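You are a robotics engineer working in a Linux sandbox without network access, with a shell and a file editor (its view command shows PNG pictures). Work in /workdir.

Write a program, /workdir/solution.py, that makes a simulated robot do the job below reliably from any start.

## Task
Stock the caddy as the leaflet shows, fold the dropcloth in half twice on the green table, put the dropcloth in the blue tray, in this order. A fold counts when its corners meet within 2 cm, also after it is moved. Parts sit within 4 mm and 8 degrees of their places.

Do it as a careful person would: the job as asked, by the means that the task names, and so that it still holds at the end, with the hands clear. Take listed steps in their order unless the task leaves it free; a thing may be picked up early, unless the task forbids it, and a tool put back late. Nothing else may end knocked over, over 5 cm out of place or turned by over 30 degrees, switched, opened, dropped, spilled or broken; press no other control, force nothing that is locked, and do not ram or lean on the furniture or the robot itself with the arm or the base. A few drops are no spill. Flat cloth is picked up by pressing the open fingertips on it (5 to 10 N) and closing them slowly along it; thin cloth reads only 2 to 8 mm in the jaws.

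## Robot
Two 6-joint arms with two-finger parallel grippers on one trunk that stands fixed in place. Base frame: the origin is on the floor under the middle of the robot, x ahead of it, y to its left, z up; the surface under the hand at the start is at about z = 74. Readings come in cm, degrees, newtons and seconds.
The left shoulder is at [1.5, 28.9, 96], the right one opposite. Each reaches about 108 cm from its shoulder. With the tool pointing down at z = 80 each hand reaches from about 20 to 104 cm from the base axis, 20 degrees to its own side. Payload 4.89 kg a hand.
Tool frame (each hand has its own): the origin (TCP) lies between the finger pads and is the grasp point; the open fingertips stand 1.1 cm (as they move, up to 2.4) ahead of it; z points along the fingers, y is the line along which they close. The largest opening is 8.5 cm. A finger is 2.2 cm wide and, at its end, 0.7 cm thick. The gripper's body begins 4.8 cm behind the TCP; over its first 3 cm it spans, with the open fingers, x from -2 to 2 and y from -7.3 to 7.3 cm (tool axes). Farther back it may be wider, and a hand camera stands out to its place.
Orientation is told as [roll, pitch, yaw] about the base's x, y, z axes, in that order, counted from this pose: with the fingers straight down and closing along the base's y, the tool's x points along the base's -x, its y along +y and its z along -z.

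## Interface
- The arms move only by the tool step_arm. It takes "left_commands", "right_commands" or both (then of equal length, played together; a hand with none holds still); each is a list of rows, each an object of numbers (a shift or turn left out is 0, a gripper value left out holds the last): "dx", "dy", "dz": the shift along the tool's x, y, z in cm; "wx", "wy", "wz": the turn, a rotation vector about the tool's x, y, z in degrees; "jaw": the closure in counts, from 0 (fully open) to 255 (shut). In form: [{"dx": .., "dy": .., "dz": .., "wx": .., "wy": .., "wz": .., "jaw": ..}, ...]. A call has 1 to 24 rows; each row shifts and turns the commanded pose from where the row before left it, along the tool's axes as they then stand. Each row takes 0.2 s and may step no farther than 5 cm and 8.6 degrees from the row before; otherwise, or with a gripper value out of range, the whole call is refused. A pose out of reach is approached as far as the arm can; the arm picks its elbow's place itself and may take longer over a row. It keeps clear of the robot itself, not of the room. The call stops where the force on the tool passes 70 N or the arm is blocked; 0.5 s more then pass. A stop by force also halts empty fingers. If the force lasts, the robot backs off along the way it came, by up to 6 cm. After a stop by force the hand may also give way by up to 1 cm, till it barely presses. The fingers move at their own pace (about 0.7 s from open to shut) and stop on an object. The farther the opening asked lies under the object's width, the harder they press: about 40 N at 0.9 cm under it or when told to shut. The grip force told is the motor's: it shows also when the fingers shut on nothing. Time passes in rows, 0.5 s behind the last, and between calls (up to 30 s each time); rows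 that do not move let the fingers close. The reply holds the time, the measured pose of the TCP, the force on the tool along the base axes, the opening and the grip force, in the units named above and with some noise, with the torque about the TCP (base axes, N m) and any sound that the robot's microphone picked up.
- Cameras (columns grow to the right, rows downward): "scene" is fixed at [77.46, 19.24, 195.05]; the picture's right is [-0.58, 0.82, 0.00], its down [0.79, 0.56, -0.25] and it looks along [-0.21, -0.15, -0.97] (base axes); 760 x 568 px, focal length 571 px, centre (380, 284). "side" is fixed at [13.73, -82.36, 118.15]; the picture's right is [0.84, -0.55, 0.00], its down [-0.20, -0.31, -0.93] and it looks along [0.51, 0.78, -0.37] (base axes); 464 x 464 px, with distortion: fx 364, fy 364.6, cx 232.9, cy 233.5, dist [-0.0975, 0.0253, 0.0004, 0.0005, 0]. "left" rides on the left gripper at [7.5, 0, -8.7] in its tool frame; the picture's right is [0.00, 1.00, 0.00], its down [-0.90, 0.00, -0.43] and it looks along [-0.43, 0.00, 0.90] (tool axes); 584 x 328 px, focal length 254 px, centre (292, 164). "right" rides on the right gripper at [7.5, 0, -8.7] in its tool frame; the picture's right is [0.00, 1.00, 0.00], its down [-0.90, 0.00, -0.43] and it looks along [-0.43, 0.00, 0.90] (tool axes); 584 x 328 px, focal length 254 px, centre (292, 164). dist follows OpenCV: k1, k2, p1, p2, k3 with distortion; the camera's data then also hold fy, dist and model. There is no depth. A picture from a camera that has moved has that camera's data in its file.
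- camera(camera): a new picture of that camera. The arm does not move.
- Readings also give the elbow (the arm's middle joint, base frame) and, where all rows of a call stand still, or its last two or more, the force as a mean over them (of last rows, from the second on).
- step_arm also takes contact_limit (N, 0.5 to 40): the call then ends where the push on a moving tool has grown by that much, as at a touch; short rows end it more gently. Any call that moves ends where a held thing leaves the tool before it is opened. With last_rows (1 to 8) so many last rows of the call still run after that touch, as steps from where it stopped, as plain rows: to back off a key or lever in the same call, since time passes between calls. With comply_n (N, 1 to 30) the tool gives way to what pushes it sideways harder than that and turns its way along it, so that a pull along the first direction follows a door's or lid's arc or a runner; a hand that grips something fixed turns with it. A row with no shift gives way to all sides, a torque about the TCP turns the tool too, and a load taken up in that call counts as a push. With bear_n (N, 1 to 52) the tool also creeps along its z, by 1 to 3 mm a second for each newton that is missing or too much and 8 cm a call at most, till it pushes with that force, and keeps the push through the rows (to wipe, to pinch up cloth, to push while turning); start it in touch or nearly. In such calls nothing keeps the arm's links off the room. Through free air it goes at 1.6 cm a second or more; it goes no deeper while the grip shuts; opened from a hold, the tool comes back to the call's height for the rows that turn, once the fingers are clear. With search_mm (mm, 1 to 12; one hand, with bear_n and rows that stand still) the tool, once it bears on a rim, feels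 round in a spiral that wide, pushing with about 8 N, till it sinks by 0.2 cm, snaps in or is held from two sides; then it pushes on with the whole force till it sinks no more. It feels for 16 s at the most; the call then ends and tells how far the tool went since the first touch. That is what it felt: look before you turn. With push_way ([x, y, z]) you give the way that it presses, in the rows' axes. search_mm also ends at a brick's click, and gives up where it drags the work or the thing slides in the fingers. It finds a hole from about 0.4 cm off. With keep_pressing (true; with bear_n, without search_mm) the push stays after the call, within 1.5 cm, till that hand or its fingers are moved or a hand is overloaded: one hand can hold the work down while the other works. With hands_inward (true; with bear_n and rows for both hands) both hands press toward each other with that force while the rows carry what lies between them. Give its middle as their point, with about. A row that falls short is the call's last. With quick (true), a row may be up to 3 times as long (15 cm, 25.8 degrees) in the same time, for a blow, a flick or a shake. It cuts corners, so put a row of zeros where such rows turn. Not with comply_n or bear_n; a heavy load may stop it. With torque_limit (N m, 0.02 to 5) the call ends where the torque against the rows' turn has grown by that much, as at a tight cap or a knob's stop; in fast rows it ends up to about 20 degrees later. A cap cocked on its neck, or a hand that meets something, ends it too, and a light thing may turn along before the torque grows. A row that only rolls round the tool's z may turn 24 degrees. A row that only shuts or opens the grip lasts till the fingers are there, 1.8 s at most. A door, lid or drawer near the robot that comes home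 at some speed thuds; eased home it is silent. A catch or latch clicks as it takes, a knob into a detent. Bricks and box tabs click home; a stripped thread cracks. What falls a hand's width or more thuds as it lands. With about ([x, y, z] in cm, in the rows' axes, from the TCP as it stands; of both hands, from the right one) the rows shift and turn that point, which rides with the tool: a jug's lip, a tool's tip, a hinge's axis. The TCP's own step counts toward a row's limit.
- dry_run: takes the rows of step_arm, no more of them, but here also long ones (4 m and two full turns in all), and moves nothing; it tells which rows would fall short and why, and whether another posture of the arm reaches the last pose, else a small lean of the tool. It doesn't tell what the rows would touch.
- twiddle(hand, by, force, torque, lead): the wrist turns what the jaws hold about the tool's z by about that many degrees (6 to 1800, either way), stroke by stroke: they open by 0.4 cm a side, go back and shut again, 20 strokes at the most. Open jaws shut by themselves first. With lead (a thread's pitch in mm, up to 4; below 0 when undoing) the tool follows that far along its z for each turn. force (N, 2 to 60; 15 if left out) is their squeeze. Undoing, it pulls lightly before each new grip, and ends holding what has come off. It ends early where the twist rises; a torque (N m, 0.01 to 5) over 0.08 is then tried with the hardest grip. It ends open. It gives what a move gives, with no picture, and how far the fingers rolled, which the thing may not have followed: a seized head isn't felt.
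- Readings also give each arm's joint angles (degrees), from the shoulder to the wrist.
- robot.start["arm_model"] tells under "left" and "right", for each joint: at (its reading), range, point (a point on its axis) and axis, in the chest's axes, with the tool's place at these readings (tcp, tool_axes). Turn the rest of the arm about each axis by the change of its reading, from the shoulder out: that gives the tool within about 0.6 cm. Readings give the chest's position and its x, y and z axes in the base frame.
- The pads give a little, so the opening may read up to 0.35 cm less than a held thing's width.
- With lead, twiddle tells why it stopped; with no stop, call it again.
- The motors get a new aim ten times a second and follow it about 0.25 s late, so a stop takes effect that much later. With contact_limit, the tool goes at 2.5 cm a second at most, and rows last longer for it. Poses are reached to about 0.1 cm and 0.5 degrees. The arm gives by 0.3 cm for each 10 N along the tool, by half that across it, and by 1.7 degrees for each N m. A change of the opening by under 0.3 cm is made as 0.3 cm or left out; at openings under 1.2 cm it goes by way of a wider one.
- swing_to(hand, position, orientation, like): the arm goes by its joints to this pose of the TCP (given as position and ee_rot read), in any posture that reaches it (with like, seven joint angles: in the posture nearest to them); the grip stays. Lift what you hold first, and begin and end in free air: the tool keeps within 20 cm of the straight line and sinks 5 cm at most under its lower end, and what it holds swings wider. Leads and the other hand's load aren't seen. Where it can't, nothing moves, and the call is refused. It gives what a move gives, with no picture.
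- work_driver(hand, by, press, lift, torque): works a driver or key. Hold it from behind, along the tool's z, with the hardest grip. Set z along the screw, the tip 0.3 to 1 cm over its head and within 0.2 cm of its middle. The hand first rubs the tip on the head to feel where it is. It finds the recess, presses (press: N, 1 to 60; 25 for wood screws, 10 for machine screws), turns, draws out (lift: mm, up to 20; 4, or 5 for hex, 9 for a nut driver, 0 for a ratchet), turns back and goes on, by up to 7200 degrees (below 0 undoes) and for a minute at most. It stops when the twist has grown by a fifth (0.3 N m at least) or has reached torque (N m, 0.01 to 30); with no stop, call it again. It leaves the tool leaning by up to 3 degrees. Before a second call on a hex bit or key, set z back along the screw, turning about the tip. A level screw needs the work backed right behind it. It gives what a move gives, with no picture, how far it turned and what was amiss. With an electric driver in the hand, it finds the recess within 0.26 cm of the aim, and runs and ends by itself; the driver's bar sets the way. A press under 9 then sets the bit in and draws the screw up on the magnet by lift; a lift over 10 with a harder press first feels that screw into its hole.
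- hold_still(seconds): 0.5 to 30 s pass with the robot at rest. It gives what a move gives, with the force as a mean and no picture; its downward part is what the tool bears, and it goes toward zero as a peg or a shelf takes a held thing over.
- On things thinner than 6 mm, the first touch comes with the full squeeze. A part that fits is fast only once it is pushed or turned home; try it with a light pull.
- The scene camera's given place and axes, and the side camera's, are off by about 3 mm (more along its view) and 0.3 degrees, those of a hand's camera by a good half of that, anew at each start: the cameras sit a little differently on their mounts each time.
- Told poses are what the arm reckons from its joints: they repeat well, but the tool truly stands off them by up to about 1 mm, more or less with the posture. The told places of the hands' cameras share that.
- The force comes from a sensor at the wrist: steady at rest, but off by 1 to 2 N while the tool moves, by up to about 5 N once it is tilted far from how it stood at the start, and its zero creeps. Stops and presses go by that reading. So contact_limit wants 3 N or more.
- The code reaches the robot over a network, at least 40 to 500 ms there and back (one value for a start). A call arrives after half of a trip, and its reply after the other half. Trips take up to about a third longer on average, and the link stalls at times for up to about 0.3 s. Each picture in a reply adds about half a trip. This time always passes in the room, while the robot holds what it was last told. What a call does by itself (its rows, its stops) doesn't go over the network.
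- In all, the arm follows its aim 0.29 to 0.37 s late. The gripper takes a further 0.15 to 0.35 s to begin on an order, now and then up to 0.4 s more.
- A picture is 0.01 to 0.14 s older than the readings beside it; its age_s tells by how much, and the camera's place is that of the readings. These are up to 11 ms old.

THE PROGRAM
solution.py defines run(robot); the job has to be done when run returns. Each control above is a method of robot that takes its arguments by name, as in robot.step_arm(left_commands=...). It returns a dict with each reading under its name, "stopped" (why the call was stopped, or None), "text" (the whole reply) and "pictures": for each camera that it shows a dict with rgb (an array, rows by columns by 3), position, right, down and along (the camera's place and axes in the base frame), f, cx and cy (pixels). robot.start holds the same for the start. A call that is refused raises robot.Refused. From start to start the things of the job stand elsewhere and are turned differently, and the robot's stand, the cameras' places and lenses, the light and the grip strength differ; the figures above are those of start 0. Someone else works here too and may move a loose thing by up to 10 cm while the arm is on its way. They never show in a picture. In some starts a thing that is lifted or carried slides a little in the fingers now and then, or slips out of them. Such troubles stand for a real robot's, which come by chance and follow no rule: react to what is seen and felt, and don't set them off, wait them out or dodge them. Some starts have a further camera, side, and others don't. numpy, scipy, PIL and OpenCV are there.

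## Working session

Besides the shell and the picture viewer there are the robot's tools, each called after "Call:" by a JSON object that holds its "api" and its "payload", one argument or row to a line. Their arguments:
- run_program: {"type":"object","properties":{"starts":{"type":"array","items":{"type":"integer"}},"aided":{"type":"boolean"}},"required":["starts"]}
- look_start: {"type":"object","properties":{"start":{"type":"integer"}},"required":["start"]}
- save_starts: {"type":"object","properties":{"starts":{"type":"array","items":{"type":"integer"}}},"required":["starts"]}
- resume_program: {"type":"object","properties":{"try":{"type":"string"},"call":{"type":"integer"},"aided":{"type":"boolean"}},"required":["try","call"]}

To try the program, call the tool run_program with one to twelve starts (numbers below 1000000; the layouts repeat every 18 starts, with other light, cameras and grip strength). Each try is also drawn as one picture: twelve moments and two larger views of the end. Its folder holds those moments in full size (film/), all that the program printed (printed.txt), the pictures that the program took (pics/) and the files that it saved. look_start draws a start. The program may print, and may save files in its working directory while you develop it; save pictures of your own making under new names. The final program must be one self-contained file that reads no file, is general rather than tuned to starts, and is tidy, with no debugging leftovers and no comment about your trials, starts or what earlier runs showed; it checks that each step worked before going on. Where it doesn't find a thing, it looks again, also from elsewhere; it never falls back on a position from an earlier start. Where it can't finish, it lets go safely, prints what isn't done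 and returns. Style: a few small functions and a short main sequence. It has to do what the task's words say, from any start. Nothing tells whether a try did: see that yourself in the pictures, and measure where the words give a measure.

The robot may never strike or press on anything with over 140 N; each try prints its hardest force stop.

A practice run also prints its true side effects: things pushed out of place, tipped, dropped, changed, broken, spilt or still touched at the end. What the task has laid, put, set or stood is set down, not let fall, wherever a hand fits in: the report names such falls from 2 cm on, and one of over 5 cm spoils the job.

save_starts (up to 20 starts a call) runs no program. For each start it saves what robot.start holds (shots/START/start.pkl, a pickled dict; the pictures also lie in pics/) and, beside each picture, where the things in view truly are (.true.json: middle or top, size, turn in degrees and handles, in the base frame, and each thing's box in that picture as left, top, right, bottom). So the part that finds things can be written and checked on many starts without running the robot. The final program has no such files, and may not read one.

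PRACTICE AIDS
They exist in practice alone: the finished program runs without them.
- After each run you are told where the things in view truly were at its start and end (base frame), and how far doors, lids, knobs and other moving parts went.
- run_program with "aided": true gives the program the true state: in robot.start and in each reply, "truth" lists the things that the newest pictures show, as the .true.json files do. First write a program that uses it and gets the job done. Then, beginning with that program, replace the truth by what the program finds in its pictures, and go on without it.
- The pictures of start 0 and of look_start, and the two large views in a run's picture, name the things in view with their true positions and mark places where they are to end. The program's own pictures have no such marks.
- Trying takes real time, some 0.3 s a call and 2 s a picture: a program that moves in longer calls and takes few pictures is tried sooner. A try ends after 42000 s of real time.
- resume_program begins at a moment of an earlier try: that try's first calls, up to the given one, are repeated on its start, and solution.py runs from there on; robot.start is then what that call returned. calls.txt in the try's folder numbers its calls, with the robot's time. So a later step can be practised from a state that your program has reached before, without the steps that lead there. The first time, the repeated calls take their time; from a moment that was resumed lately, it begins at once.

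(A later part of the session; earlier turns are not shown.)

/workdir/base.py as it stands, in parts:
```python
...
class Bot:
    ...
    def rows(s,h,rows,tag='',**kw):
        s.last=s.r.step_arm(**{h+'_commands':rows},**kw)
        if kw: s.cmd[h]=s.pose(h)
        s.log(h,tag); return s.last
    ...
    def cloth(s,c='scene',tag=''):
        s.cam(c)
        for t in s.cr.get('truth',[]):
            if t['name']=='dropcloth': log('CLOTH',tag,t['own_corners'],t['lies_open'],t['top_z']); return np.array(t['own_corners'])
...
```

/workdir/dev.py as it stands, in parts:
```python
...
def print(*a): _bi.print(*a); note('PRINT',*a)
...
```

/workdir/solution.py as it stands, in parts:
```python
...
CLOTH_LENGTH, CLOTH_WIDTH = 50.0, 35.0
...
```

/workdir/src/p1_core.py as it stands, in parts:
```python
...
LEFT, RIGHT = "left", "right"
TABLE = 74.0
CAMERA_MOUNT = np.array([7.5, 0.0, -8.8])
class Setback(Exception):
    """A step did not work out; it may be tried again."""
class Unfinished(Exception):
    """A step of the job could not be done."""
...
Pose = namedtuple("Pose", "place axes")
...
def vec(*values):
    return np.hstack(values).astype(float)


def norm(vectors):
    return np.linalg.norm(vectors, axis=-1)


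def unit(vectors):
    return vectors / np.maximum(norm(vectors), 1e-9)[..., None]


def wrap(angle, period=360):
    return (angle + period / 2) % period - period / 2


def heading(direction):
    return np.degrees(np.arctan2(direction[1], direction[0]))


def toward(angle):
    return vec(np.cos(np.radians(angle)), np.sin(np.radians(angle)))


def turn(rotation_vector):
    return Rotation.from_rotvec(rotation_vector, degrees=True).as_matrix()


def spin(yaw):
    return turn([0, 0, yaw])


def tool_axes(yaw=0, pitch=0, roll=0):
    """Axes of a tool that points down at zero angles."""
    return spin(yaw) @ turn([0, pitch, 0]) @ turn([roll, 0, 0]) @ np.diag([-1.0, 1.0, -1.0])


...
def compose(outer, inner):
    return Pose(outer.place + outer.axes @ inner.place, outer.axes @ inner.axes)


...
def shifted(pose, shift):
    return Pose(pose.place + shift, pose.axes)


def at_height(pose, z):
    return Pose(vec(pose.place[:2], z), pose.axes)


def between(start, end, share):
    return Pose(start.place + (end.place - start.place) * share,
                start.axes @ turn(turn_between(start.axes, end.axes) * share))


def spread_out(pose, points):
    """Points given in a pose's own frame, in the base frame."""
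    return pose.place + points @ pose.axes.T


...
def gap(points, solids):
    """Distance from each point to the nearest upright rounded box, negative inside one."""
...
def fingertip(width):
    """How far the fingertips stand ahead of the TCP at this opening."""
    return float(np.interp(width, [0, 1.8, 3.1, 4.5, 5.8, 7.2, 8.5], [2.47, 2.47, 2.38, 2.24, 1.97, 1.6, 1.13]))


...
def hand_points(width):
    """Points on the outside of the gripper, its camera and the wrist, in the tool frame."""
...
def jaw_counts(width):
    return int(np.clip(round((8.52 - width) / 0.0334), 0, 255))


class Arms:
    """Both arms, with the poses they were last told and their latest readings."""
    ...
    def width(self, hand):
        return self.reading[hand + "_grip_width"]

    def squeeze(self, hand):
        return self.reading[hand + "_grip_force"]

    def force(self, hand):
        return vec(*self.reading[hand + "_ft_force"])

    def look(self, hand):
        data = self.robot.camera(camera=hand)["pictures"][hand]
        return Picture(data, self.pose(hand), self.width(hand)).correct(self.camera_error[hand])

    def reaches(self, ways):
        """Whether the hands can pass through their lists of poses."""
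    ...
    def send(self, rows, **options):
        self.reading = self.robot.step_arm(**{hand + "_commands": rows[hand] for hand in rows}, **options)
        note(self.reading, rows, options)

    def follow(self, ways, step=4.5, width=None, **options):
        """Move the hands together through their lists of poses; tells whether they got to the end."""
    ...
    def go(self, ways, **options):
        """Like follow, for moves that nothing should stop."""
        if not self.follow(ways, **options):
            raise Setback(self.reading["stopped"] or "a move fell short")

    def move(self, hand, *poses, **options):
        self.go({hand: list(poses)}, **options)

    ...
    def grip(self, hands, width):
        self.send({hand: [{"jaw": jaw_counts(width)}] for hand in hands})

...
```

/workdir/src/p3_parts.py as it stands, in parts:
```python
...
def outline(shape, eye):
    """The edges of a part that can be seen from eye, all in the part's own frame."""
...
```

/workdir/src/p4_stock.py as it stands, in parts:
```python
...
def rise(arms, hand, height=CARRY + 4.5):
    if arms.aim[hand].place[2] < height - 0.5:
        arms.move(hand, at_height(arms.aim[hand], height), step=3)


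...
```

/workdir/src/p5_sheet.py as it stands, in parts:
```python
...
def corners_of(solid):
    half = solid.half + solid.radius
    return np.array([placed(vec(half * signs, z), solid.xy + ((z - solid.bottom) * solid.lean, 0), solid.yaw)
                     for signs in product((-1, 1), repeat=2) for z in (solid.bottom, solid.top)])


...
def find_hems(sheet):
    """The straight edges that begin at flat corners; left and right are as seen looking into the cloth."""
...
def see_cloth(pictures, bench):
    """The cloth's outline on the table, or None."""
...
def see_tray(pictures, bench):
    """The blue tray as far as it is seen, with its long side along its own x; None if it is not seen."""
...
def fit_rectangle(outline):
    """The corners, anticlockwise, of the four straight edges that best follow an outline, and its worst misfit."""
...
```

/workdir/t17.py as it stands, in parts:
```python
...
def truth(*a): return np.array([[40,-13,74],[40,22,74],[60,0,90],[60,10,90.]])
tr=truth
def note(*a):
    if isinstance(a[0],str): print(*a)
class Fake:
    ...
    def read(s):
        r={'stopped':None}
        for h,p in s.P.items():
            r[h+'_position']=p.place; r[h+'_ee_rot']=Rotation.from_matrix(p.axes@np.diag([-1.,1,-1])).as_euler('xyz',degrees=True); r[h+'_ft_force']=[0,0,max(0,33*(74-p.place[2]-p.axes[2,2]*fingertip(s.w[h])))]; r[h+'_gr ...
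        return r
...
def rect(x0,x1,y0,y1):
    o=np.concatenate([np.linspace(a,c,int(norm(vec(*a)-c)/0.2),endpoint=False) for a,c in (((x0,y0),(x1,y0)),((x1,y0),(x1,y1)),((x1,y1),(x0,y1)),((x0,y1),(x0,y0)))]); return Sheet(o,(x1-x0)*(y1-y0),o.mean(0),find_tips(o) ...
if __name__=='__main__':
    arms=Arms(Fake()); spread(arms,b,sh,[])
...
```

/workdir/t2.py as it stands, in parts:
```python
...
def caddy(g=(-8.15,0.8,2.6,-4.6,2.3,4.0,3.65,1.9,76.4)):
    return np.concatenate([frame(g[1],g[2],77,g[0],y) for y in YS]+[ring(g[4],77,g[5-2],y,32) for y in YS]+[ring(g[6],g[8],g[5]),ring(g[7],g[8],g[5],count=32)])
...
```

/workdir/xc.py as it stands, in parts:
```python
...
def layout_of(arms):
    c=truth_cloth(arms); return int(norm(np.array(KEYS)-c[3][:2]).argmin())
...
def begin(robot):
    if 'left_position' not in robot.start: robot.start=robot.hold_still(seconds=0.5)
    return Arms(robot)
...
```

View /workdir/v/a.png

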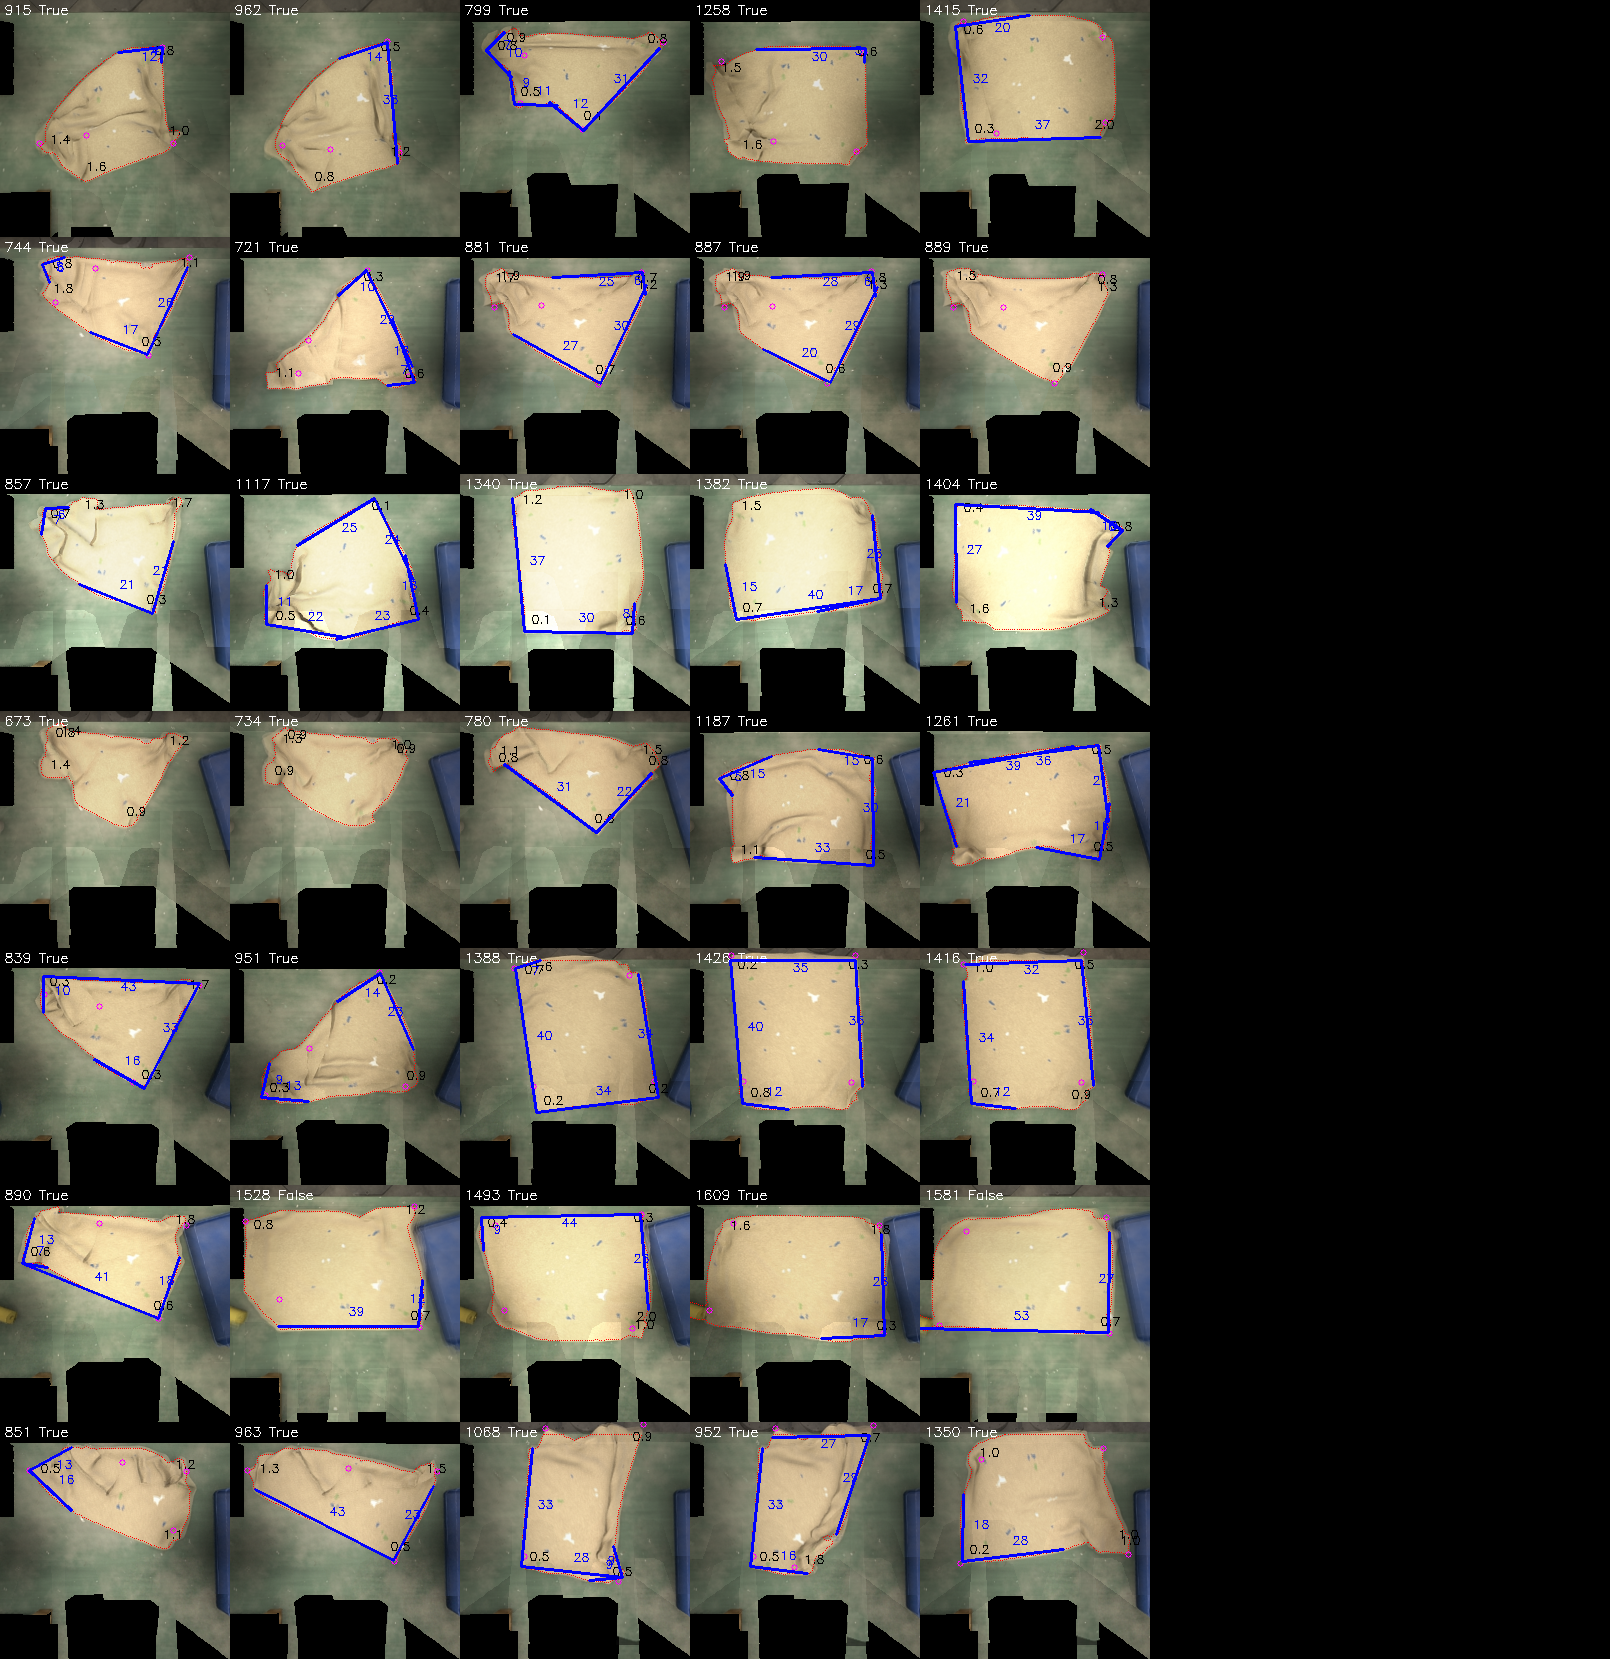

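```bash
cd /workdir && cat > src/p6_cloth.py <<'E'


# ---------------------------------------------------------------- holding the cloth

HANDS = (LEFT, RIGHT)
SIDE = {LEFT: 1, RIGHT: -1}
Pinch = namedtuple("Pinch", "xy inward axes opening")
V = dict(force=8, w=5.5, w1=5.0, tail1=1.2, tilt=45, land=1.8, w2=5.5, tail2=1.4, force2=8, w3=6.5, tail3=1.4, force3=10)


def lane(bench):
    """The middle and the width, along y, of the free table between the caddy and the tray."""
    rim = corners_of(bench.tray)[:, 1].min() + 0.6
    low, high = bench.caddy[1] + 13, min(rim, bench.caddy[1] + 69)
    return (low + high) / 2, high - low


def has_room(arms, ways, solids):
    """Whether the hands keep clear of the solids and of each other on their ways."""
    outside = hand_points(5)
    for leg, share in product(range(len(next(iter(ways.values())))), (0.25, 0.5, 0.75, 1)):
        hands = [spread_out(between(([arms.aim[hand]] + way)[leg], way[leg], share), outside) for hand, way in ways.items()]
        if gap(np.concatenate(hands), solids).min() < 0.5 or (len(hands) > 1 and norm(hands[0][:, None] - hands[1]).min() < 4):
            return False
    return True


def first_feasible(arms, bench, plans):
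    """The first of several plans that has room and is in reach, or None; each begins with the hands' lists of poses."""
    solids = bench.solids()[1:] + [bench.tray]
    return next((plan for plan in plans if has_room(arms, plan[0], solids) and arms.reaches(plan[0])), None)


def look_down(arms, targets, height):
    """Pictures of the table around a target for each hand."""
    ways = {}
    for hand, xy in targets.items():
        rise(arms, hand)
        for pitch in (15, 5, -5, -15, -25, -35):
            axes = tool_axes(0, pitch)
            pose = Pose(vec(xy - (height * np.tan(np.radians(13 - pitch)), 0), TABLE + height) - axes @ CAMERA_MOUNT, axes)
            if arms.reaches({hand: [pose]}):
                ways[hand] = [pose]
                break
    if ways:
        arms.go(ways, width=1.5)
    return [arms.look(hand) for hand in targets]


def find_tray(arms, bench):
    pictures, tray = [], None
    for shift in ((0, 0), (-10, 0), (14, 0), (0, 12), (0, -12)):
        pictures += look_down(arms, {LEFT: (tray.xy if tray else bench.corner + (28, 100)) + shift}, 45)
        tray = see_tray(pictures, bench)
        if tray and np.abs(tray.half - (14.9, 10.9)).max() < 0.6:
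            bench.tray = tray._replace(half=tray.half - 0.6)
            note("tray", tray)
            return
    raise Unfinished("the blue tray was not found")


def look_at_cloth(arms, bench):
    """The cloth's outline, from as many views as it takes to see all of it."""
    pictures, sheet = [], None
    centre = vec(bench.caddy[0] + 8, lane(bench)[0])
    for shift in ((0, 0), (12, 0), (-11, 0), (0, 14), (0, -14)):
        pictures += look_down(arms, {hand: centre + shift + (0, SIDE[hand] * 15) for hand in HANDS}, 50)
        sheet = see_cloth(pictures, bench)
        if sheet and sheet.whole:
            break
    if sheet is None:
        raise Unfinished("the cloth is not on the table")
    note("sheet", sheet.area, sheet.whole, [(tip.xy, tip.flaw) for tip in sheet.tips if tip.flaw < 1.2])
    truth(arms, "seen")
    return sheet


def fingertips_at(xy, height, axes, opening=0.0):
    """The tool pose with the fingertips' lowest edge at this height over the table."""
    return Pose(vec(xy, TABLE + height + 1.1 * abs(axes[2, 0])) - axes[:, 2] * fingertip(opening), axes)


def tipped(axes, swing):
    """Tool axes with the fingers swung toward a level direction, by as many degrees as that is long."""
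    return turn([swing[1], -swing[0], 0]) @ axes


def reaching(hand, xy, height, axes):
    """Like fingertips_at, but with the fingers swung outward as far as the arm needs to get there."""
    out = xy - (6, 42 * SIDE[hand])
    for lean in range(0, 50, 3):
        cos, sin = toward(lean)
        if np.hypot(norm(out) - 26.7 * sin - 10 * cos, TABLE + height - 96 + 26.7 * cos - 10 * sin) < 80:
            break
    return fingertips_at(xy, height, tipped(axes, unit(out) * lean))


def pinch_at(edge, inward, tail, opening, near=0, lean=0):
    """A pinch that leaves a tail of cloth outside the fingers; its yaw is the one nearest to near."""
    axes = tool_axes(near + wrap(heading(inward) - 90 - near, 180))
    away = axes[:2, 0] * np.sign(axes[:2, 0] @ (edge - (6, 0)))
    level = inward * 12 / opening if tail < 0.2 else 0
    return Pinch(edge + inward * (tail + opening / 2), inward, tipped(axes, away * lean + level), opening)


def approach(pinch):
    low = fingertips_at(pinch.xy, 0, pinch.axes, pinch.opening)
    back = low.axes[:, 2]
    return [shifted(low, (0, 0, 10) - 3 * back), shifted(low, -3 * back), shifted(low, -1.5 * back), low]


def gathered(pinch):
    """Where the fingertips are once they have shut."""
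    return pinch.xy + pinch.inward * pinch.opening / 2


def holds_cloth(arms, hand):
    return 0.08 < arms.width(hand) < 2.5 and arms.squeeze(hand) > 2


def in_turn(*stages):
    return {hand: [stage[hand] for stage in stages] for hand in stages[0]}


class Hold:
    """Pinches of one or both hands that carry the cloth as one, and the swing that they are to give it."""

    def __init__(self, pinches, swing=0.0):
        self.pinches, self.swing = pinches, swing
        ends = [gathered(pinch) for pinch in pinches.values()]
        self.middle, self.span = np.mean(ends, axis=0), norm(ends[0] - ends[-1])
        self.sides = {hand: unit(end - self.middle) / 2 for hand, end in zip(pinches, ends)}

    def at(self, xy, height, share=1, tilt=(0, 0)):
        """The hands' poses with the middle between their fingertips at a place, after a share of the swing."""
        swing = spin(self.swing * share)
        return {hand: reaching(hand, xy + swing[:2, :2] @ self.sides[hand] * (self.span - 0.4), height, tipped(swing @ pinch.axes, tilt))
                for hand, pinch in self.pinches.items()}

    def lifting(self, xy, height):
        """Two stages that lift the cloth and swing it to hang at a place."""
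        return [self.at((self.middle + xy) / 2, 0.55 * height, 0.5), self.at(xy, height)]

    def landing(self, xy, direction, tilt):
        """Three stages that bring the fingertips forward and down to a place, pointing back at the cloth."""
        return [self.at(xy - direction * back, V["land"] + height, 1, -direction * tilt * share)
                for back, height, share in ((4.5, 7, 0.6), (0.6, 1.8, 1), (0, 0, 1))]

    def ways(self, *stages):
        """The hands' ways down to the pinches and on through the stages."""
        return {hand: approach(pinch)[::3] + [stage[hand] for stage in stages] for hand, pinch in self.pinches.items()}


def nudge(arms, rows):
    """Play rows as they are, and keep the aims up to date."""
    arms.send(rows)
    for hand in rows:
        shift = sum(vec(0, row.get("dy", 0), row.get("dz", 0)) for row in rows[hand])
        arms.aim[hand] = arms.pose(hand) if arms.reading["stopped"] else compose(arms.aim[hand], Pose(shift, np.eye(3)))


def closing_rows(pinch, opening):
    """Rows that shut the fingers slowly while the inner fingertip stays where it is."""
    widths = [*np.arange(opening, 1.3, -0.45), 0]
    way = -np.sign(pinch.axes[:2, 1] @ pinch.inward) / 2
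    slope = -pinch.axes[2, 1] / pinch.axes[2, 2]
    shifts = [{"dy": way * (after - before), "dz": fingertip(before) - fingertip(after) + slope * way * (after - before)}
              for before, after in zip(widths, widths[1:])]
    return [shift | {"jaw": jaw_counts(width)} for shift, width in zip([{}] + shifts + [{}] * 2, widths[1:] + [0] * 3)]


def take_hold(arms, pinches, force):
    """Press the open fingertips on the cloth and gather it between them."""
    opening = next(iter(pinches.values())).opening
    ways = {hand: approach(pinch) for hand, pinch in pinches.items()}
    arms.go({hand: way[:1] for hand, way in ways.items()}, width=opening)
    if V.get("pics"): [arms.look(hand) for hand in pinches]
    arms.go({hand: way[1:3] for hand, way in ways.items()}, step=(3.5, 1.6))
    idle = {hand: arms.force(hand)[2] for hand in pinches}
    arms.follow({hand: way[3:] for hand, way in ways.items()}, step=0.35, contact_limit=force + 4)
    for _ in range(6):
        lack = {hand: force + idle[hand] - arms.force(hand)[2] for hand in pinches}
        if max(map(abs, lack.values())) < 2.5:
            break
        nudge(arms, {hand: [{"dz": 0.03 * lack[hand]}, {}, {}] for hand in pinches})
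    for _ in range(3):
        nudge(arms, {hand: closing_rows(pinch, opening) for hand, pinch in pinches.items()})
        opening = min(map(arms.width, pinches))
        if not arms.reading["stopped"]:
            break
    arms.follow({hand: [shifted(arms.aim[hand], vec(pinch.inward, 2.5))] for hand, pinch in pinches.items()}, step=1)
    note("PINCH", [(hand[0], pinch.xy, pinch.inward, arms.width(hand), arms.squeeze(hand)) for hand, pinch in pinches.items()])
    if V.get("pics"): [arms.look(hand) for hand in pinches]; truth(arms, "pinched")


def let_go_of_cloth(arms, hands, opening=3.0):
    note("RELEASE", [(hand[0], spread_out(arms.pose(hand), vec(0, 0, 2.47)), arms.width(hand)) for hand in hands])
    if V.get("pics"): [arms.look(hand) for hand in hands]; truth(arms, "held")
    arms.grip(hands, opening)
    out = {hand: shifted(arms.aim[hand], (0, 0, 1.2) - 3.5 * arms.aim[hand].axes[:, 2]) for hand in hands}
    arms.follow({hand: [out[hand]] for hand in hands}, step=1, width=opening + 1.5)
    arms.go({hand: [shifted(out[hand], (0, 0, 11))] for hand in hands}, step=4)
    if V.get("pics"): [arms.look(hand) for hand in hands]; truth(arms, "released")


def sweep(arms, stages, step):
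    """Move through the stages, and carry on if the cloth slips out of a hand."""
    for stage, stride in zip(stages, np.broadcast_to(step, len(stages))):
        for _ in range(3):
            if arms.follow(in_turn(stage), step=stride):
                break
            if "left the tool" not in str(arms.reading["stopped"]):
                raise Setback(arms.reading["stopped"] or "a move fell short")


def put_down(arms):
    """After a setback: lower whatever the hands hold of the cloth and let go of it."""
    hands = [hand for hand in HANDS if holds_cloth(arms, hand)]
    if hands:
        sweep(arms, [{hand: at_height(arms.aim[hand], min(TABLE + 7, arms.aim[hand].place[2])) for hand in hands}], 3)
        let_go_of_cloth(arms, hands)


# ---------------------------------------------------------------- opening the cloth

def hem_hold(sheet, hem, facing, out, tail, opening):
    """A hold on both ends of a hem that is to be swung till the way into the cloth has this heading."""
    swing, along, pinches = wrap(facing - heading(hem.inward)), unit(hem.left - hem.right), {}
    hands = HANDS if facing == 0 else HANDS[::-1]
    for hand, end, way in zip(hands, (hem.left, hem.right), (-along, along)):
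        flat = any(norm(tip.xy - end) < 0.1 for tip in sheet.tips)
        edge = end + way * 1.6 if flat else sheet.outline[norm(sheet.outline - end - way * 3.5).argmin()]
        pinches[hand] = pinch_at(edge, hem.inward, tail, opening, -SIDE[hand] * out * 90 - swing)
    return Hold(pinches, swing)


def hem_holds(sheet, hems, tail, opening):
    for hem in hems:
        for facing in sorted((0, 180), key=lambda facing: abs(wrap(facing - heading(hem.inward)))):
            for out in (1, -1) if abs(wrap(facing - heading(hem.inward))) < 115 else ():
                yield hem, hem_hold(sheet, hem, facing, out, tail, opening)


def hem_promise(sheet, hem, handled):
    """How likely it is that hanging the cloth from a hem brings out the two corners of a short edge."""
    length = norm(hem.left - hem.right)
    flaw, corner = min((tip.flaw, tuple(tip.xy)) for tip in sheet.tips if min(norm(tip.xy - (hem.left, hem.right))) < 0.1)
    tucked = any(norm(place - corner) < 9 for place in handled)
    return min(length, 33) - 10 * flaw - 14 * tucked + (0 if hem.longest < 38 else 9 if length < 37 else -4)


def tip_promise(pair):
    return pair[0].quality + pair[1].quality + 1.5 * np.exp(-((norm(pair[0].xy - pair[1].xy) - 37) / 11) ** 2)


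def opening_holds(sheet, handled):
    """Holds that should open the cloth further, the most promising first, each with the height to lift it to."""
    hems = [hem for hem in find_hems(sheet) if norm(hem.left - hem.right) > 21 and hem_promise(sheet, hem, handled) > 13]
    for hem, hold in hem_holds(sheet, sorted(hems, key=lambda hem: -hem_promise(sheet, hem, handled)), 1.4, V["w"]):
        note("hem", hem, hem_promise(sheet, hem, handled))
        yield hold, 40 if norm(hem.left - hem.right) > 38 else 50, False
    pairs = [(a, b) for a, b in product(sheet.tips, repeat=2) if a.xy[1] > b.xy[1] - 8 and norm(a.xy - b.xy) > 21]
    for pair, turned in product(sorted(pairs, key=tip_promise, reverse=True)[:6], (0, 45)):
        swing = wrap(90 - heading(pair[0].xy - pair[1].xy))
        yield Hold({hand: pinch_at(tip.xy, tip.inward, 1.5, V["w"], -SIDE[hand] * turned - swing / 2)
                    for hand, tip in zip(HANDS, pair)}, swing), 45, True
    for tip, hand in product(sorted(sheet.tips, key=lambda tip: -tip.quality), HANDS):
        yield Hold({hand: pinch_at(tip.xy, tip.inward, 1.5, V["w"])}), 52, False


def laying(bench, hold, top):
    """Stages that lay cloth, hanging at the table's near edge, away from the robot."""
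    y, near, far = lane(bench)[0], max(bench.caddy[0] - 10.5, 29), bench.caddy[0] + 33
    end = min(far, near + top - 5)
    return [hold.at(vec(end, y), top - (end - near) + 1), hold.at(vec(min(end + 1, far - 6), y), 3)]


def opening_plans(bench, sheet, handled):
    for hold, top, stretch in opening_holds(sheet, handled):
        start = vec(max(bench.caddy[0] - 10.5, 29), lane(bench)[0])
        yield hold.ways(*hold.lifting(start, top), laying(bench, hold, top)[0]), hold, start, top, stretch


def pull_taut(arms, bench, hold, place, height):
    """Move the hands apart till the cloth between them is straight."""
    span, hold.span = hold.span, max(hold.span, lane(bench)[1] - 8)
    if all(holds_cloth(arms, hand) for hand in HANDS) and arms.reaches(in_turn(hold.at(place, height))):
        arms.follow(in_turn(hold.at(place, height)), step=0.4, contact_limit=3)
        span = norm(np.subtract(*(spread_out(arms.pose(hand), vec(0, 0, fingertip(0))) for hand in HANDS))) - 0.3
    hold.span = span
    note("TAUT", span, arms.width(LEFT), arms.width(RIGHT))


def spread(arms, bench, sheet, handled):
    """Hang the cloth up and lay it down so that it trails behind the hands; returns where they let go."""
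    plan = first_feasible(arms, bench, opening_plans(bench, sheet, handled))
    if plan is None:
        raise Unfinished("the cloth is out of reach")
    _, hold, start, top, stretch = plan
    note("SPREAD", [pinch.xy for pinch in hold.pinches.values()], hold.swing, top, stretch)
    take_hold(arms, hold.pinches, V["force"])
    if any(holds_cloth(arms, hand) for hand in hold.pinches):
        sweep(arms, hold.lifting(start, top), 4)
        if stretch:
            pull_taut(arms, bench, hold, start, top)
        tr(arms, "hung")
        high, low = laying(bench, hold, top)
        sweep(arms, [high], 3)
        places = [vec(bench.caddy[0] + 27 - back, lane(bench)[0]) for back in (4, 8, 12)]
        plan = first_feasible(arms, bench, ([in_turn(stage), stage] for stage in [low] + [hold.at(xy, 3) for xy in places]))
        sweep(arms, plan[1:] if plan else [], 3)
    handled = [arms.aim[hand].place[:2] for hand in hold.pinches]
    let_go_of_cloth(arms, list(hold.pinches), 4)
    return handled


# ---------------------------------------------------------------- folding the cloth

def first_fold_plans(bench, sheet):
    """Ways to hang the cloth from a short edge, lay its lower half down and bring the edge over it."""
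    hems = [hem for hem in find_hems(sheet) if hem.corners == 2 and abs(norm(hem.left - hem.right) - CLOTH_WIDTH) < 1.6]
    middle = vec(np.clip(45, bench.caddy[0] + 3, bench.caddy[0] + 9), min(lane(bench)[0], bench.caddy[1] + 39))
    for hem, hold in hem_holds(sheet, hems, V["tail1"], V["w1"]):
        direction = toward(heading(hem.inward) + hold.swing)
        edge, hang = middle + direction * 12.5, CLOTH_LENGTH - V["tail1"] - V["w1"]
        stages = hold.lifting(edge + direction * 5, hang + 4.5) + [hold.at(edge - direction * 26, hang - 24), hold.at(edge - direction * 16, hang - 29)]
        yield hold.ways(*stages, *hold.landing(edge - direction * 6, direction, V["tilt"] / 2)), hold, stages, edge, direction


def corner_near(sheet, place, reach):
    tips = [tip for tip in (sheet.tips if sheet else ()) if tip.flaw < 0.9 and norm(tip.xy - place) < reach]
    return min(tips, key=lambda tip: tip.flaw).xy if tips else None


def land(arms, bench, hold, place, direction):
    """Bring the fingertips down at a place, and let the held hem spring out flat."""
    plan = first_feasible(arms, bench, ([in_turn(*hold.landing(place, direction, V["tilt"] * k)), k] for k in (1, 0.75, 0.5, 0)))
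    if plan is None:
        raise Setback("there is no room to lay the edge down")
    note("LAND", place, direction, V["tilt"] * plan[1])
    arms.go(plan[0], step=(2, 1.5, 0.8))
    let_go_of_cloth(arms, list(hold.pinches))


def fold_lengthwise(arms, bench, plan):
    """Lift a short edge, lay the lower half of the cloth flat and bring the edge down on the other one."""
    _, hold, stages, edge, direction = plan
    note("FOLD1", [pinch.xy for pinch in hold.pinches.values()], hold.swing, edge, direction)
    V["pics"] = 1
    take_hold(arms, hold.pinches, V["force"])
    if not all(holds_cloth(arms, hand) for hand in HANDS):
        raise Setback("the fingers did not get hold of the cloth")
    sweep(arms, stages[:2] + stages[1:2], (3.5, 2.5, 1))
    tr(arms, "hung")
    sweep(arms, stages[2:], 2.5)
    sheet = see_cloth([arms.look(hand) for hand in HANDS], bench)
    left, right = (corner_near(sheet, edge + (0, SIDE[hand] * CLOTH_WIDTH / 2), 6) for hand in HANDS)
    note("TARGETS", left, right, [(tip.xy, tip.flaw) for tip in sheet.tips])
    truth(arms, "laid")
    if not all(holds_cloth(arms, hand) for hand in HANDS):
        raise Setback("the cloth slipped out of the fingers")
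    if left is None or right is None or abs(norm(left - right) - CLOTH_WIDTH) > 2:
        raise Setback("the lower half of the cloth does not lie flat")
    skew = heading(left - right) - 90
    hold.swing, direction = hold.swing + skew, toward(heading(direction) + skew)
    land(arms, bench, hold, (left + right) / 2 - direction * (V["tail1"] + V["w1"]), direction)
    return direction


def sides_of(sheet):
    """The corners of a folded cloth: the near right, near left, far right and far left one."""
    corners = fit_rectangle(sheet.outline)[0]
    pairs = corners[np.argsort(corners[:, 0])].reshape(2, 2, 2)
    return np.array([pair[np.argsort(pair[:, 1])] for pair in pairs])


def second_fold_plans(sheet, open_side):
    """Ways to carry one side of the once folded cloth over to the other."""
    near, far = sides_of(sheet)
    opening, tail = V["w2"], V["tail2"]
    insets = (3.2, 1.6) if open_side[0] > 0 else (1.6, 3.2)
    for (a, b), leans, flip, hands in product(((0, 1), (1, 0)), ((0, 0), (12, 0), (25, 0), (0, -20), (15, -15), (25, 15)), (180, 0), (HANDS[::-1], HANDS)):
        direction, up = unit(near[b] + far[b] - near[a] - far[a]), unit(far[a] - near[a])
        hold = Hold({hand: pinch_at(edge, direction, tail, opening, yaw, lean) for hand, edge, yaw, lean in
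                     zip(hands, (near[a] + insets[0] * up, far[a] - insets[1] * up), (0, flip), leans)})
        travel = direction * (norm(near[b] + far[b] - near[a] - far[a]) / 2 - 2 * (tail + opening))
        stages = [hold.at(hold.middle + travel * share, height * norm(travel)) for share, height in ((0.25, 0.33), (0.5, 0.42))]
        yield hold.ways(*stages, *hold.landing(hold.middle + travel, direction, V["tilt"] * 0.75)), hold, stages, travel, (near[b], far[b])


def fold_across(arms, bench, sheet, open_side):
    plan = first_feasible(arms, bench, second_fold_plans(sheet, open_side))
    if plan is None:
        raise Setback("the sides of the cloth are out of reach")
    _, hold, stages, travel, targets = plan
    note("FOLD2", [(hand[0], pinch.xy, pinch.axes[:, 2], pinch.axes[:, 0]) for hand, pinch in hold.pinches.items()], travel, targets)
    take_hold(arms, hold.pinches, V["force2"])
    if not all(holds_cloth(arms, hand) for hand in HANDS):
        raise Setback("the fingers did not get hold of the cloth")
    sweep(arms, stages[:1], 2)
    [arms.look(hand) for hand in HANDS]; check_layers(arms, hold, 2)
    sweep(arms, stages[1:], 2)
    seen = see_cloth([arms.look(hand) for hand in HANDS], bench)
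    note("TARGET", [corner_near(seen, target, 3) for target in targets], targets)
    truth(arms, "half way")
    land(arms, bench, hold, hold.middle + travel, unit(travel))


def carry_to_tray(arms, bench, sheet, open_side):
    """Lift the folded cloth by its open short edge and lay it in the tray."""
    opening, tail = V["w3"], V["tail3"]
    held, other = sides_of(sheet).mean(1)[::-1 if open_side[0] > 0 else 1]
    rise(arms, RIGHT)
    arms.move(RIGHT, Pose(vec(bench.caddy[:2] + (5, -5), 108), tool_axes()))
    find_tray(arms, bench)
    pinch, length = pinch_at(held, unit(other - held), tail, opening, -90), norm(other - held)
    hold = Hold({LEFT: pinch}, wrap(bench.tray.yaw - heading(pinch.inward), 180))
    take_hold(arms, hold.pinches, V["force3"])
    if not holds_cloth(arms, LEFT):
        raise Setback("the fingers did not get hold of the cloth")
    along, hang = toward(heading(pinch.inward) + hold.swing), length - tail - opening
    start, end = bench.tray.xy - along * (length / 2 + 2), bench.tray.xy + along * (hang - length / 2)
    sweep(arms, [hold.at(hold.middle + pinch.inward * 4, 7, 0)], 2)
    arms.look(LEFT); check_layers(arms, hold, 4)
    sweep(arms, [hold.at(hold.middle + pinch.inward * 12, hang + 8, 0), hold.at(start + along * 3, hang + 8)], 2.5)
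    tr(arms, "carried")
    sweep(arms, [hold.at(start + along * 2, hang + 2), hold.at(end - along * 4.5, 7)], (1.5, 2))
    V["tilt"] = min(V["tilt"], 30); V["land"] += 0.6
    land(arms, bench, hold, end, along)


def fold_once(arms, bench):
    handled = []
    for _ in range(V.get("tries", 8)):
        sheet = look_at_cloth(arms, bench)
        try:
            plan = first_feasible(arms, bench, first_fold_plans(bench, sheet))
            if plan:
                return fold_lengthwise(arms, bench, plan)
            handled = spread(arms, bench, sheet, handled)
        except Setback as setback:
            print(f"opening the cloth: {setback}")
            V["pics"] = 0
            handled = [arms.aim[hand].place[:2] for hand in HANDS]
            put_down(arms)
    raise Unfinished("the cloth could not be opened")
E
cat > x2.py <<'E'
import traceback
def guarded(name,f,*a):
    try:
        r=f(*a); return True if r is None else r
    except Exception as e:
        note('EXC',name,traceback.format_exc()); _bi.print('EXC',name,str(e)[:70]); return None
def check_layers(arms,hold,n):
    c=truth(arms,'layers')
    if c is None: return
    up=int((c[:,2]>TABLE+(2.2 if n==2 else 1.0)).sum()); note('LAYERS',n,up,{k:V[k] for k in V if k[-1] in '23'},[arms.width(h) for h in hold.pinches])
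    if up<n and not V.get('last'):
        arms.go(in_turn(hold.at(hold.middle,1.5,0,-next(iter(hold.pinches.values())).inward*0)),step=1.5)
        let_go_of_cloth(arms,list(hold.pinches)); raise Setback('not all layers')
def run(robot):
    arms=begin(robot); k=layout_of(arms)
    V.update(w1=(5,5.5,4.6)[k%3],tail1=(1.2,0.8,1.2,-0.3)[k%4],tilt=(45,45,30,0,45)[k%5],land=(1.8,2.6)[k//2%2])
    multi=[(5.5,1.4,8),(5.5,-0.4,10),(7,1.4,15)]; multi=multi[k//3%3:]+multi[:k//3%3]
    note('V',k,V)
    arms.move(LEFT, Pose(vec(45, 45, 108), tool_axes()))
    bench=guarded('study',study_bench,arms)
    if bench is None: return
    guarded('stock',stock_caddy,arms,bench); note('STOCKED',[p.seated for p in bench.parts])
    if not guarded('tray',find_tray,arms,bench): return
    side=guarded('fold1',fold_once,arms,bench)
    if side is None: return
    note('DONE1')
    for i,m in enumerate(multi):
        V.update(w2=m[0],tail2=m[1],force2=m[2],last=i==2)
        if guarded('fold2',lambda:fold_across(arms,bench,look_at_cloth(arms,bench),side)): break
        guarded('put',put_down,arms)
    note('DONE2'); multi=multi[i:]+multi[:i]
    for i,m in enumerate(multi):
        V.update(w3=m[0]+1,tail3=m[1],force3=m[2]+2,last=i==2)
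        if guarded('carry',lambda:carry_to_tray(arms,bench,look_at_cloth(arms,bench),side)): break
        guarded('put',put_down,arms)
    guarded('end',look_down,arms,{LEFT:bench.tray.xy},35); truth(arms,'END')
E
python3 - <<'E'
s=open('/workdir/t17.py').read()
s=s[:s.index("if __name__")]+'''def check_layers(*a): pass
if __name__=='__main__':
    arms=Arms(Fake()); spread(arms,b,sh,[])
    r=rect(30,60,-13,17); r=r._replace(tips=r.tips[:1]); arms=Arms(Fake()); spread(arms,b,r,[])
    r=rect(30,66,-13,22); _sc=see_cloth; see_cloth=lambda *a:rect(20,57.5,-12,23)
    arms=Arms(Fake()); fold_lengthwise(arms,b,first_feasible(arms,b,first_fold_plans(b,r)))
    arms=Arms(Fake()); V['tail2']=-0.3; fold_across(arms,b,rect(33,58,-13,22),vec(1,0))
    find_tray=lambda *a:0
    arms=Arms(Fake()); carry_to_tray(arms,b,rect(33,58,4,22),vec(1,0))
'''
open('/workdir/t17.py','w').write(s)
E
python3 t17.py 2>&1 | cut -c1-230
```

```text
Solid(xy=array([49.29, 46.3 ]), yaw=16.003944396972656, half=array([14.52,  9.71]), radius=2, bottom=74.0, top=78.0, lean=0) (np.float64(5.539712449345162), np.float64(51.07942489869032))
SPREAD [array([52.04, 20.  ]), array([44.16,  2.16])] 22.47493921068127 45 True
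    ([52.0, 20.0, 13.0], [0, 0, -141]) ([44.2, 2.2, 13.0], [0, 0, 107]) 5.5
    ([52.0, 20.0, 1.5], [0, 0, -141]) ([44.2, 2.2, 1.5], [0, 0, 107]) 5.5
    ([52.0, 20.0, 0.0], [0, 0, -141]) ([44.2, 2.2, 0.0], [0, 0, 107]) 5.5 contact_limit
    ([52.0, 20.0, -0.2], [0, 0, -141]) ([44.2, 2.2, -0.2], [0, 0, 107]) 5.5
    ([53.8, 17.9, -0.2], [0, 0, -141]) ([46.8, 3.0, -0.2], [0, 0, 107]) 0.0
    ([54.4, 17.1, 2.3], [0, 0, -141]) ([47.7, 3.3, 2.3], [0, 0, 107]) 0.0
PINCH [('l', array([52.04, 20.  ]), array([ 0.63, -0.78]), 0.3, 30), ('r', array([44.16,  2.16]), array([0.95, 0.3 ]), 0.3, 30)]
    ([41.6, 15.8, 24.8], [0, 0, -130]) ([37.7, 0.2, 24.8], [0, 0, 119]) 0.0
    ([29.4, 13.6, 45.0], [0, 0, -118]) ([28.6, -2.5, 45.0], [0, 0, 130]) 0.0
    ([29.8, 22.9, 45.0], [0, 0, -118]) ([28.2, -11.9, 45.0], [0, 0, 130]) 0.0 contact_limit
    ([30.0, 26.9, 45.0], [0, 0, -118]) ([28.0, -15.8, 45.0], [0, 0, 130]) 0.0 contact_limit
TAUT 42.37942489869033 0.3 0.3
    ([70.0, 26.5, 6.0], [0, 0, -118]) ([68.0, -15.4, 6.0], [0, 0, 130]) 0.0
    ([67.0, 26.5, 3.0], [0, 0, -118]) ([65.0, -15.4, 3.0], [0, 0, 130]) 0.0
RELEASE [('l', array([66.99, 26.51, 77.  ]), 0.3), ('r', array([ 65.01, -15.43,  77.  ]), 0.3)]
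    ([67.0, 26.5, 3.2], [0, 0, -118]) ([65.0, -15.4, 3.2], [0, 0, 130]) 4.0
    ([67.0, 26.5, 8.1], [0, 0, -118]) ([65.0, -15.4, 8.1], [0, 0, 130]) 5.5
    ([67.0, 26.5, 19.1], [0, 0, -118]) ([65.0, -15.4, 19.1], [0, 0, 130]) 5.5
hem Hem(left=array([ 30., -13.]), right=array([ 60. , -12.4]), inward=array([-0.02,  1.  ]), corners=1, longest=np.float64(30.005999400119972)) 30.005999400119972
hem Hem(left=array([ 30., -13.]), right=array([ 60. , -12.4]), inward=array([-0.02,  1.  ]), corners=1, longest=np.float64(30.005999400119972)) 30.005999400119972
hem Hem(left=array([ 30., -13.]), right=array([ 60. , -12.4]), inward=array([-0.02,  1.  ]), corners=1, longest=np.float64(30.005999400119972)) 30.005999400119972
hem Hem(left=array([ 30., -13.]), right=array([ 60. , -12.4]), inward=array([-0.02,  1.  ]), corners=1, longest=np.float64(30.005999400119972)) 30.005999400119972
hem Hem(left=array([30.6, 17. ]), right=array([ 30., -13.]), inward=array([ 1.  , -0.02]), corners=1, longest=np.float64(30.005999400119972)) 30.005999400119972
hem Hem(left=array([30.6, 17. ]), right=array([ 30., -13.]), inward=array([ 1.  , -0.02]), corners=1, longest=np.float64(30.005999400119972)) 30.005999400119972
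SPREAD [array([33.01, -9.99])] 0.0 52 False
    ([33.0, -10.0, 13.0], [0, 0, -45]) 5.5
    ([33.0, -10.0, 1.5], [0, 0, -45]) 5.5
    ([33.0, -10.0, 0.0], [0, 0, -45]) 5.5 contact_limit
    ([33.0, -10.0, -0.2], [0, 0, -45]) 5.5
    ([34.9, -8.1, -0.2], [0, 0, -45]) 0.0
    ([35.7, -7.3, 2.3], [0, 0, -45]) 0.0
PINCH [('l', array([33.01, -9.99]), array([0.71, 0.71]), 0.3, 30)]
    ([32.0, -1.3, 28.6], [0, 0, -45]) 0.0
    ([29.0, 5.5, 52.0], [0, 0, -45]) 0.0
    ([72.0, 5.5, 10.0], [0, 0, -45]) 0.0
    ([66.0, 5.5, 3.0], [0, 0, -45]) 0.0
RELEASE [('l', array([66.  ,  5.54, 77.  ]), 0.3)]
    ([66.0, 5.5, 3.2], [0, 0, -45]) 4.0
    ([66.0, 5.5, 8.1], [0, 0, -45]) 5.5
    ([66.0, 5.5, 19.1], [0, 0, -45]) 5.5
FOLD1 [array([31.6, -9.3]), array([64.4, -9.3])] -90.0 [57.5   5.54] [1. 0.]
    ([31.6, -9.3, 13.0], [0, 0, 180]) ([64.4, -9.3, 13.0], [0, 0, 0]) 5.0
    ([31.6, -9.3, 1.5], [0, 0, 180]) ([64.4, -9.3, 1.5], [0, 0, 0]) 5.0
    ([31.6, -9.3, 0.0], [0, 0, 180]) ([64.4, -9.3, 0.0], [0, 0, 0]) 5.0 contact_limit
    ([31.6, -9.3, -0.2], [0, 0, 180]) ([64.4, -9.3, -0.2], [0, 0, 0]) 5.0
    ([31.6, -6.8, -0.2], [0, 0, 180]) ([64.4, -6.8, -0.2], [0, 0, 0]) 0.0
    ([31.6, -5.8, 2.3], [0, 0, 180]) ([64.4, -5.8, 2.3], [0, 0, 0]) 0.0
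PINCH [('l', array([31.6, -9.3]), array([0., 1.]), 0.3, 30), ('r', array([64.4, -9.3]), array([0., 1.]), 0.3, 30)]
    ([43.8, 10.8, 26.6], [0, 0, 135]) ([66.7, -12.1, 26.6], [0, 0, -45]) 0.0
    ([62.5, 21.7, 48.3], [0, 0, 90]) ([62.5, -10.7, 48.3], [0, 0, -90]) 0.0
    ([62.5, 21.7, 48.3], [0, 0, 90]) ([62.5, -10.7, 48.3], [0, 0, -90]) 0.0
    ([31.5, 21.7, 19.8], [0, 0, 90]) ([31.5, -10.7, 19.8], [0, 0, -90]) 0.0
    ([41.5, 21.7, 14.8], [0, 0, 90]) ([41.5, -10.7, 14.8], [0, 0, -90]) 0.0
TARGETS [57.5 23. ] [ 57.5 -12. ] [(array([ 20., -12.]), np.float64(0.0)), (array([20., 23.]), np.float64(0.0)), (array([ 57.5, -12. ]), np.float64(0.0)), (array([57.5, 23. ]), np.float64(0.0))]
LAND [51.3  5.5] [1. 0.] 45
    ([51.3, 21.7, 1.8], [45, 0, 90]) ([51.3, -10.7, 1.8], [-45, 0, -90]) 0.0
RELEASE [('l', array([51.3, 21.7, 75.8]), 0.3), ('r', array([ 51.3, -10.7,  75.8]), 0.3)]
    ([51.4, 21.7, 1.9], [45, 0, 90]) ([51.4, -10.7, 1.9], [-45, 0, -90]) 3.0
    ([53.9, 21.7, 5.6], [45, 0, 90]) ([53.9, -10.7, 5.6], [-45, 0, -90]) 4.5
    ([53.9, 21.7, 16.6], [45, 0, 90]) ([53.9, -10.7, 16.6], [-45, 0, -90]) 4.5
FOLD2 [('r', array([ 36.2 , -10.55], dtype=float32), array([ 0.  ,  0.04, -1.  ]), array([-1.,  0.,  0.])), ('l', array([ 56.4 , -10.55], dtype=float32), array([ 0.  ,  0.04, -1.  ]), array([ 1., -0., -0.]))] [ 0.  24.6] (array([3
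    ([56.4, -10.7, 13.0], [-2, 0, 180]) ([36.2, -10.7, 13.0], [2, 0, 0]) 5.5
    ([56.4, -10.6, 1.5], [-2, 0, 180]) ([36.2, -10.6, 1.5], [2, 0, 0]) 5.5
    ([56.4, -10.6, 0.0], [-2, 0, 180]) ([36.2, -10.6, 0.0], [2, 0, 0]) 5.5 contact_limit
    ([56.4, -10.5, -0.2], [-2, 0, 180]) ([36.2, -10.5, -0.2], [2, 0, 0]) 5.5
    ([56.4, -7.8, -0.2], [-2, 0, 180]) ([36.2, -7.8, -0.2], [2, 0, 0]) 0.0
    ([56.4, -6.8, 2.3], [-2, 0, 180]) ([36.2, -6.8, 2.3], [2, 0, 0]) 0.0
PINCH [('r', array([ 36.2 , -10.55], dtype=float32), array([0., 1.], dtype=float32), 0.3, 30), ('l', array([ 56.4 , -10.55], dtype=float32), array([0., 1.], dtype=float32), 0.3, 30)]
    ([56.2, -1.7, 8.1], [-2, 0, 180]) ([36.4, -1.7, 8.1], [2, 0, 0]) 0.0
    ([56.2, 4.5, 10.3], [-2, 0, 180]) ([36.4, 4.5, 10.3], [2, 0, 0]) 0.0
TARGET [None, array([57.5, 23. ])] (array([33., 22.], dtype=float32), array([58., 22.], dtype=float32))
LAND [46.3 16.8] [0. 1.] 45
    ([56.2, 16.8, 1.8], [43, 0, 180]) ([36.4, 16.8, 1.8], [-43, 0, 0]) 0.0
RELEASE [('r', array([36.4, 16.8, 75.8]), 0.3), ('l', array([56.2, 16.8, 75.8]), 0.3)]
    ([56.2, 16.9, 1.9], [43, 0, 180]) ([36.4, 16.9, 1.9], [-43, 0, 0]) 3.0
    ([56.2, 19.3, 5.7], [43, 0, 180]) ([36.4, 19.3, 5.7], [-43, 0, 0]) 4.5
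    ([56.2, 19.3, 16.7], [43, 0, 180]) ([36.4, 19.3, 16.7], [-43, 0, 0]) 4.5
    ([44.0, -38.0, 32.9], [0, 0, 0]) 8.5
    ([53.3, 13.0, 13.0], [0, 0, -90]) 6.5
    ([53.3, 13.0, 1.5], [0, 0, -90]) 6.5
    ([53.3, 13.0, 0.0], [0, 0, -90]) 6.5 contact_limit
    ([53.3, 13.0, -0.3], [0, 0, -90]) 6.5
    ([50.1, 13.0, -0.3], [0, 0, -90]) 0.0
    ([49.1, 13.0, 2.2], [0, 0, -90]) 0.0
PINCH [('l', array([53.35, 13.  ], dtype=float32), array([-1.,  0.], dtype=float32), 0.3, 30)]
    ([46.1, 13.0, 7.0], [0, 0, -90]) 0.0
    ([38.1, 13.0, 25.1], [0, 0, -90]) 0.0
    ([60.3, 49.5, 25.1], [0, 0, -74]) 0.0
    ([61.3, 49.7, 19.1], [0, 0, -74]) 0.0
    ([49.2, 46.3, 7.0], [0, 0, -74]) 0.0
Traceback (most recent call last):
  File "/workdir/t17.py", line 38, in <module>
    arms=Arms(Fake()); carry_to_tray(arms,b,rect(33,58,4,22),vec(1,0))
                       ~~~~~~~~~~~~~^^^^^^^^^^^^^^^^^^^^^^^^^^^^^^^^^^
  File "/workdir/src/p6_cloth.py", line 429, in carry_to_tray
    land(arms, bench, hold, end, along)
    ~~~~^^^^^^^^^^^^^^^^^^^^^^^^^^^^^^^
  File "/workdir/src/p6_cloth.py", line 339, in land
    raise Setback("there is no room to lay the edge down")
Setback: there is no room to lay the edge down
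```

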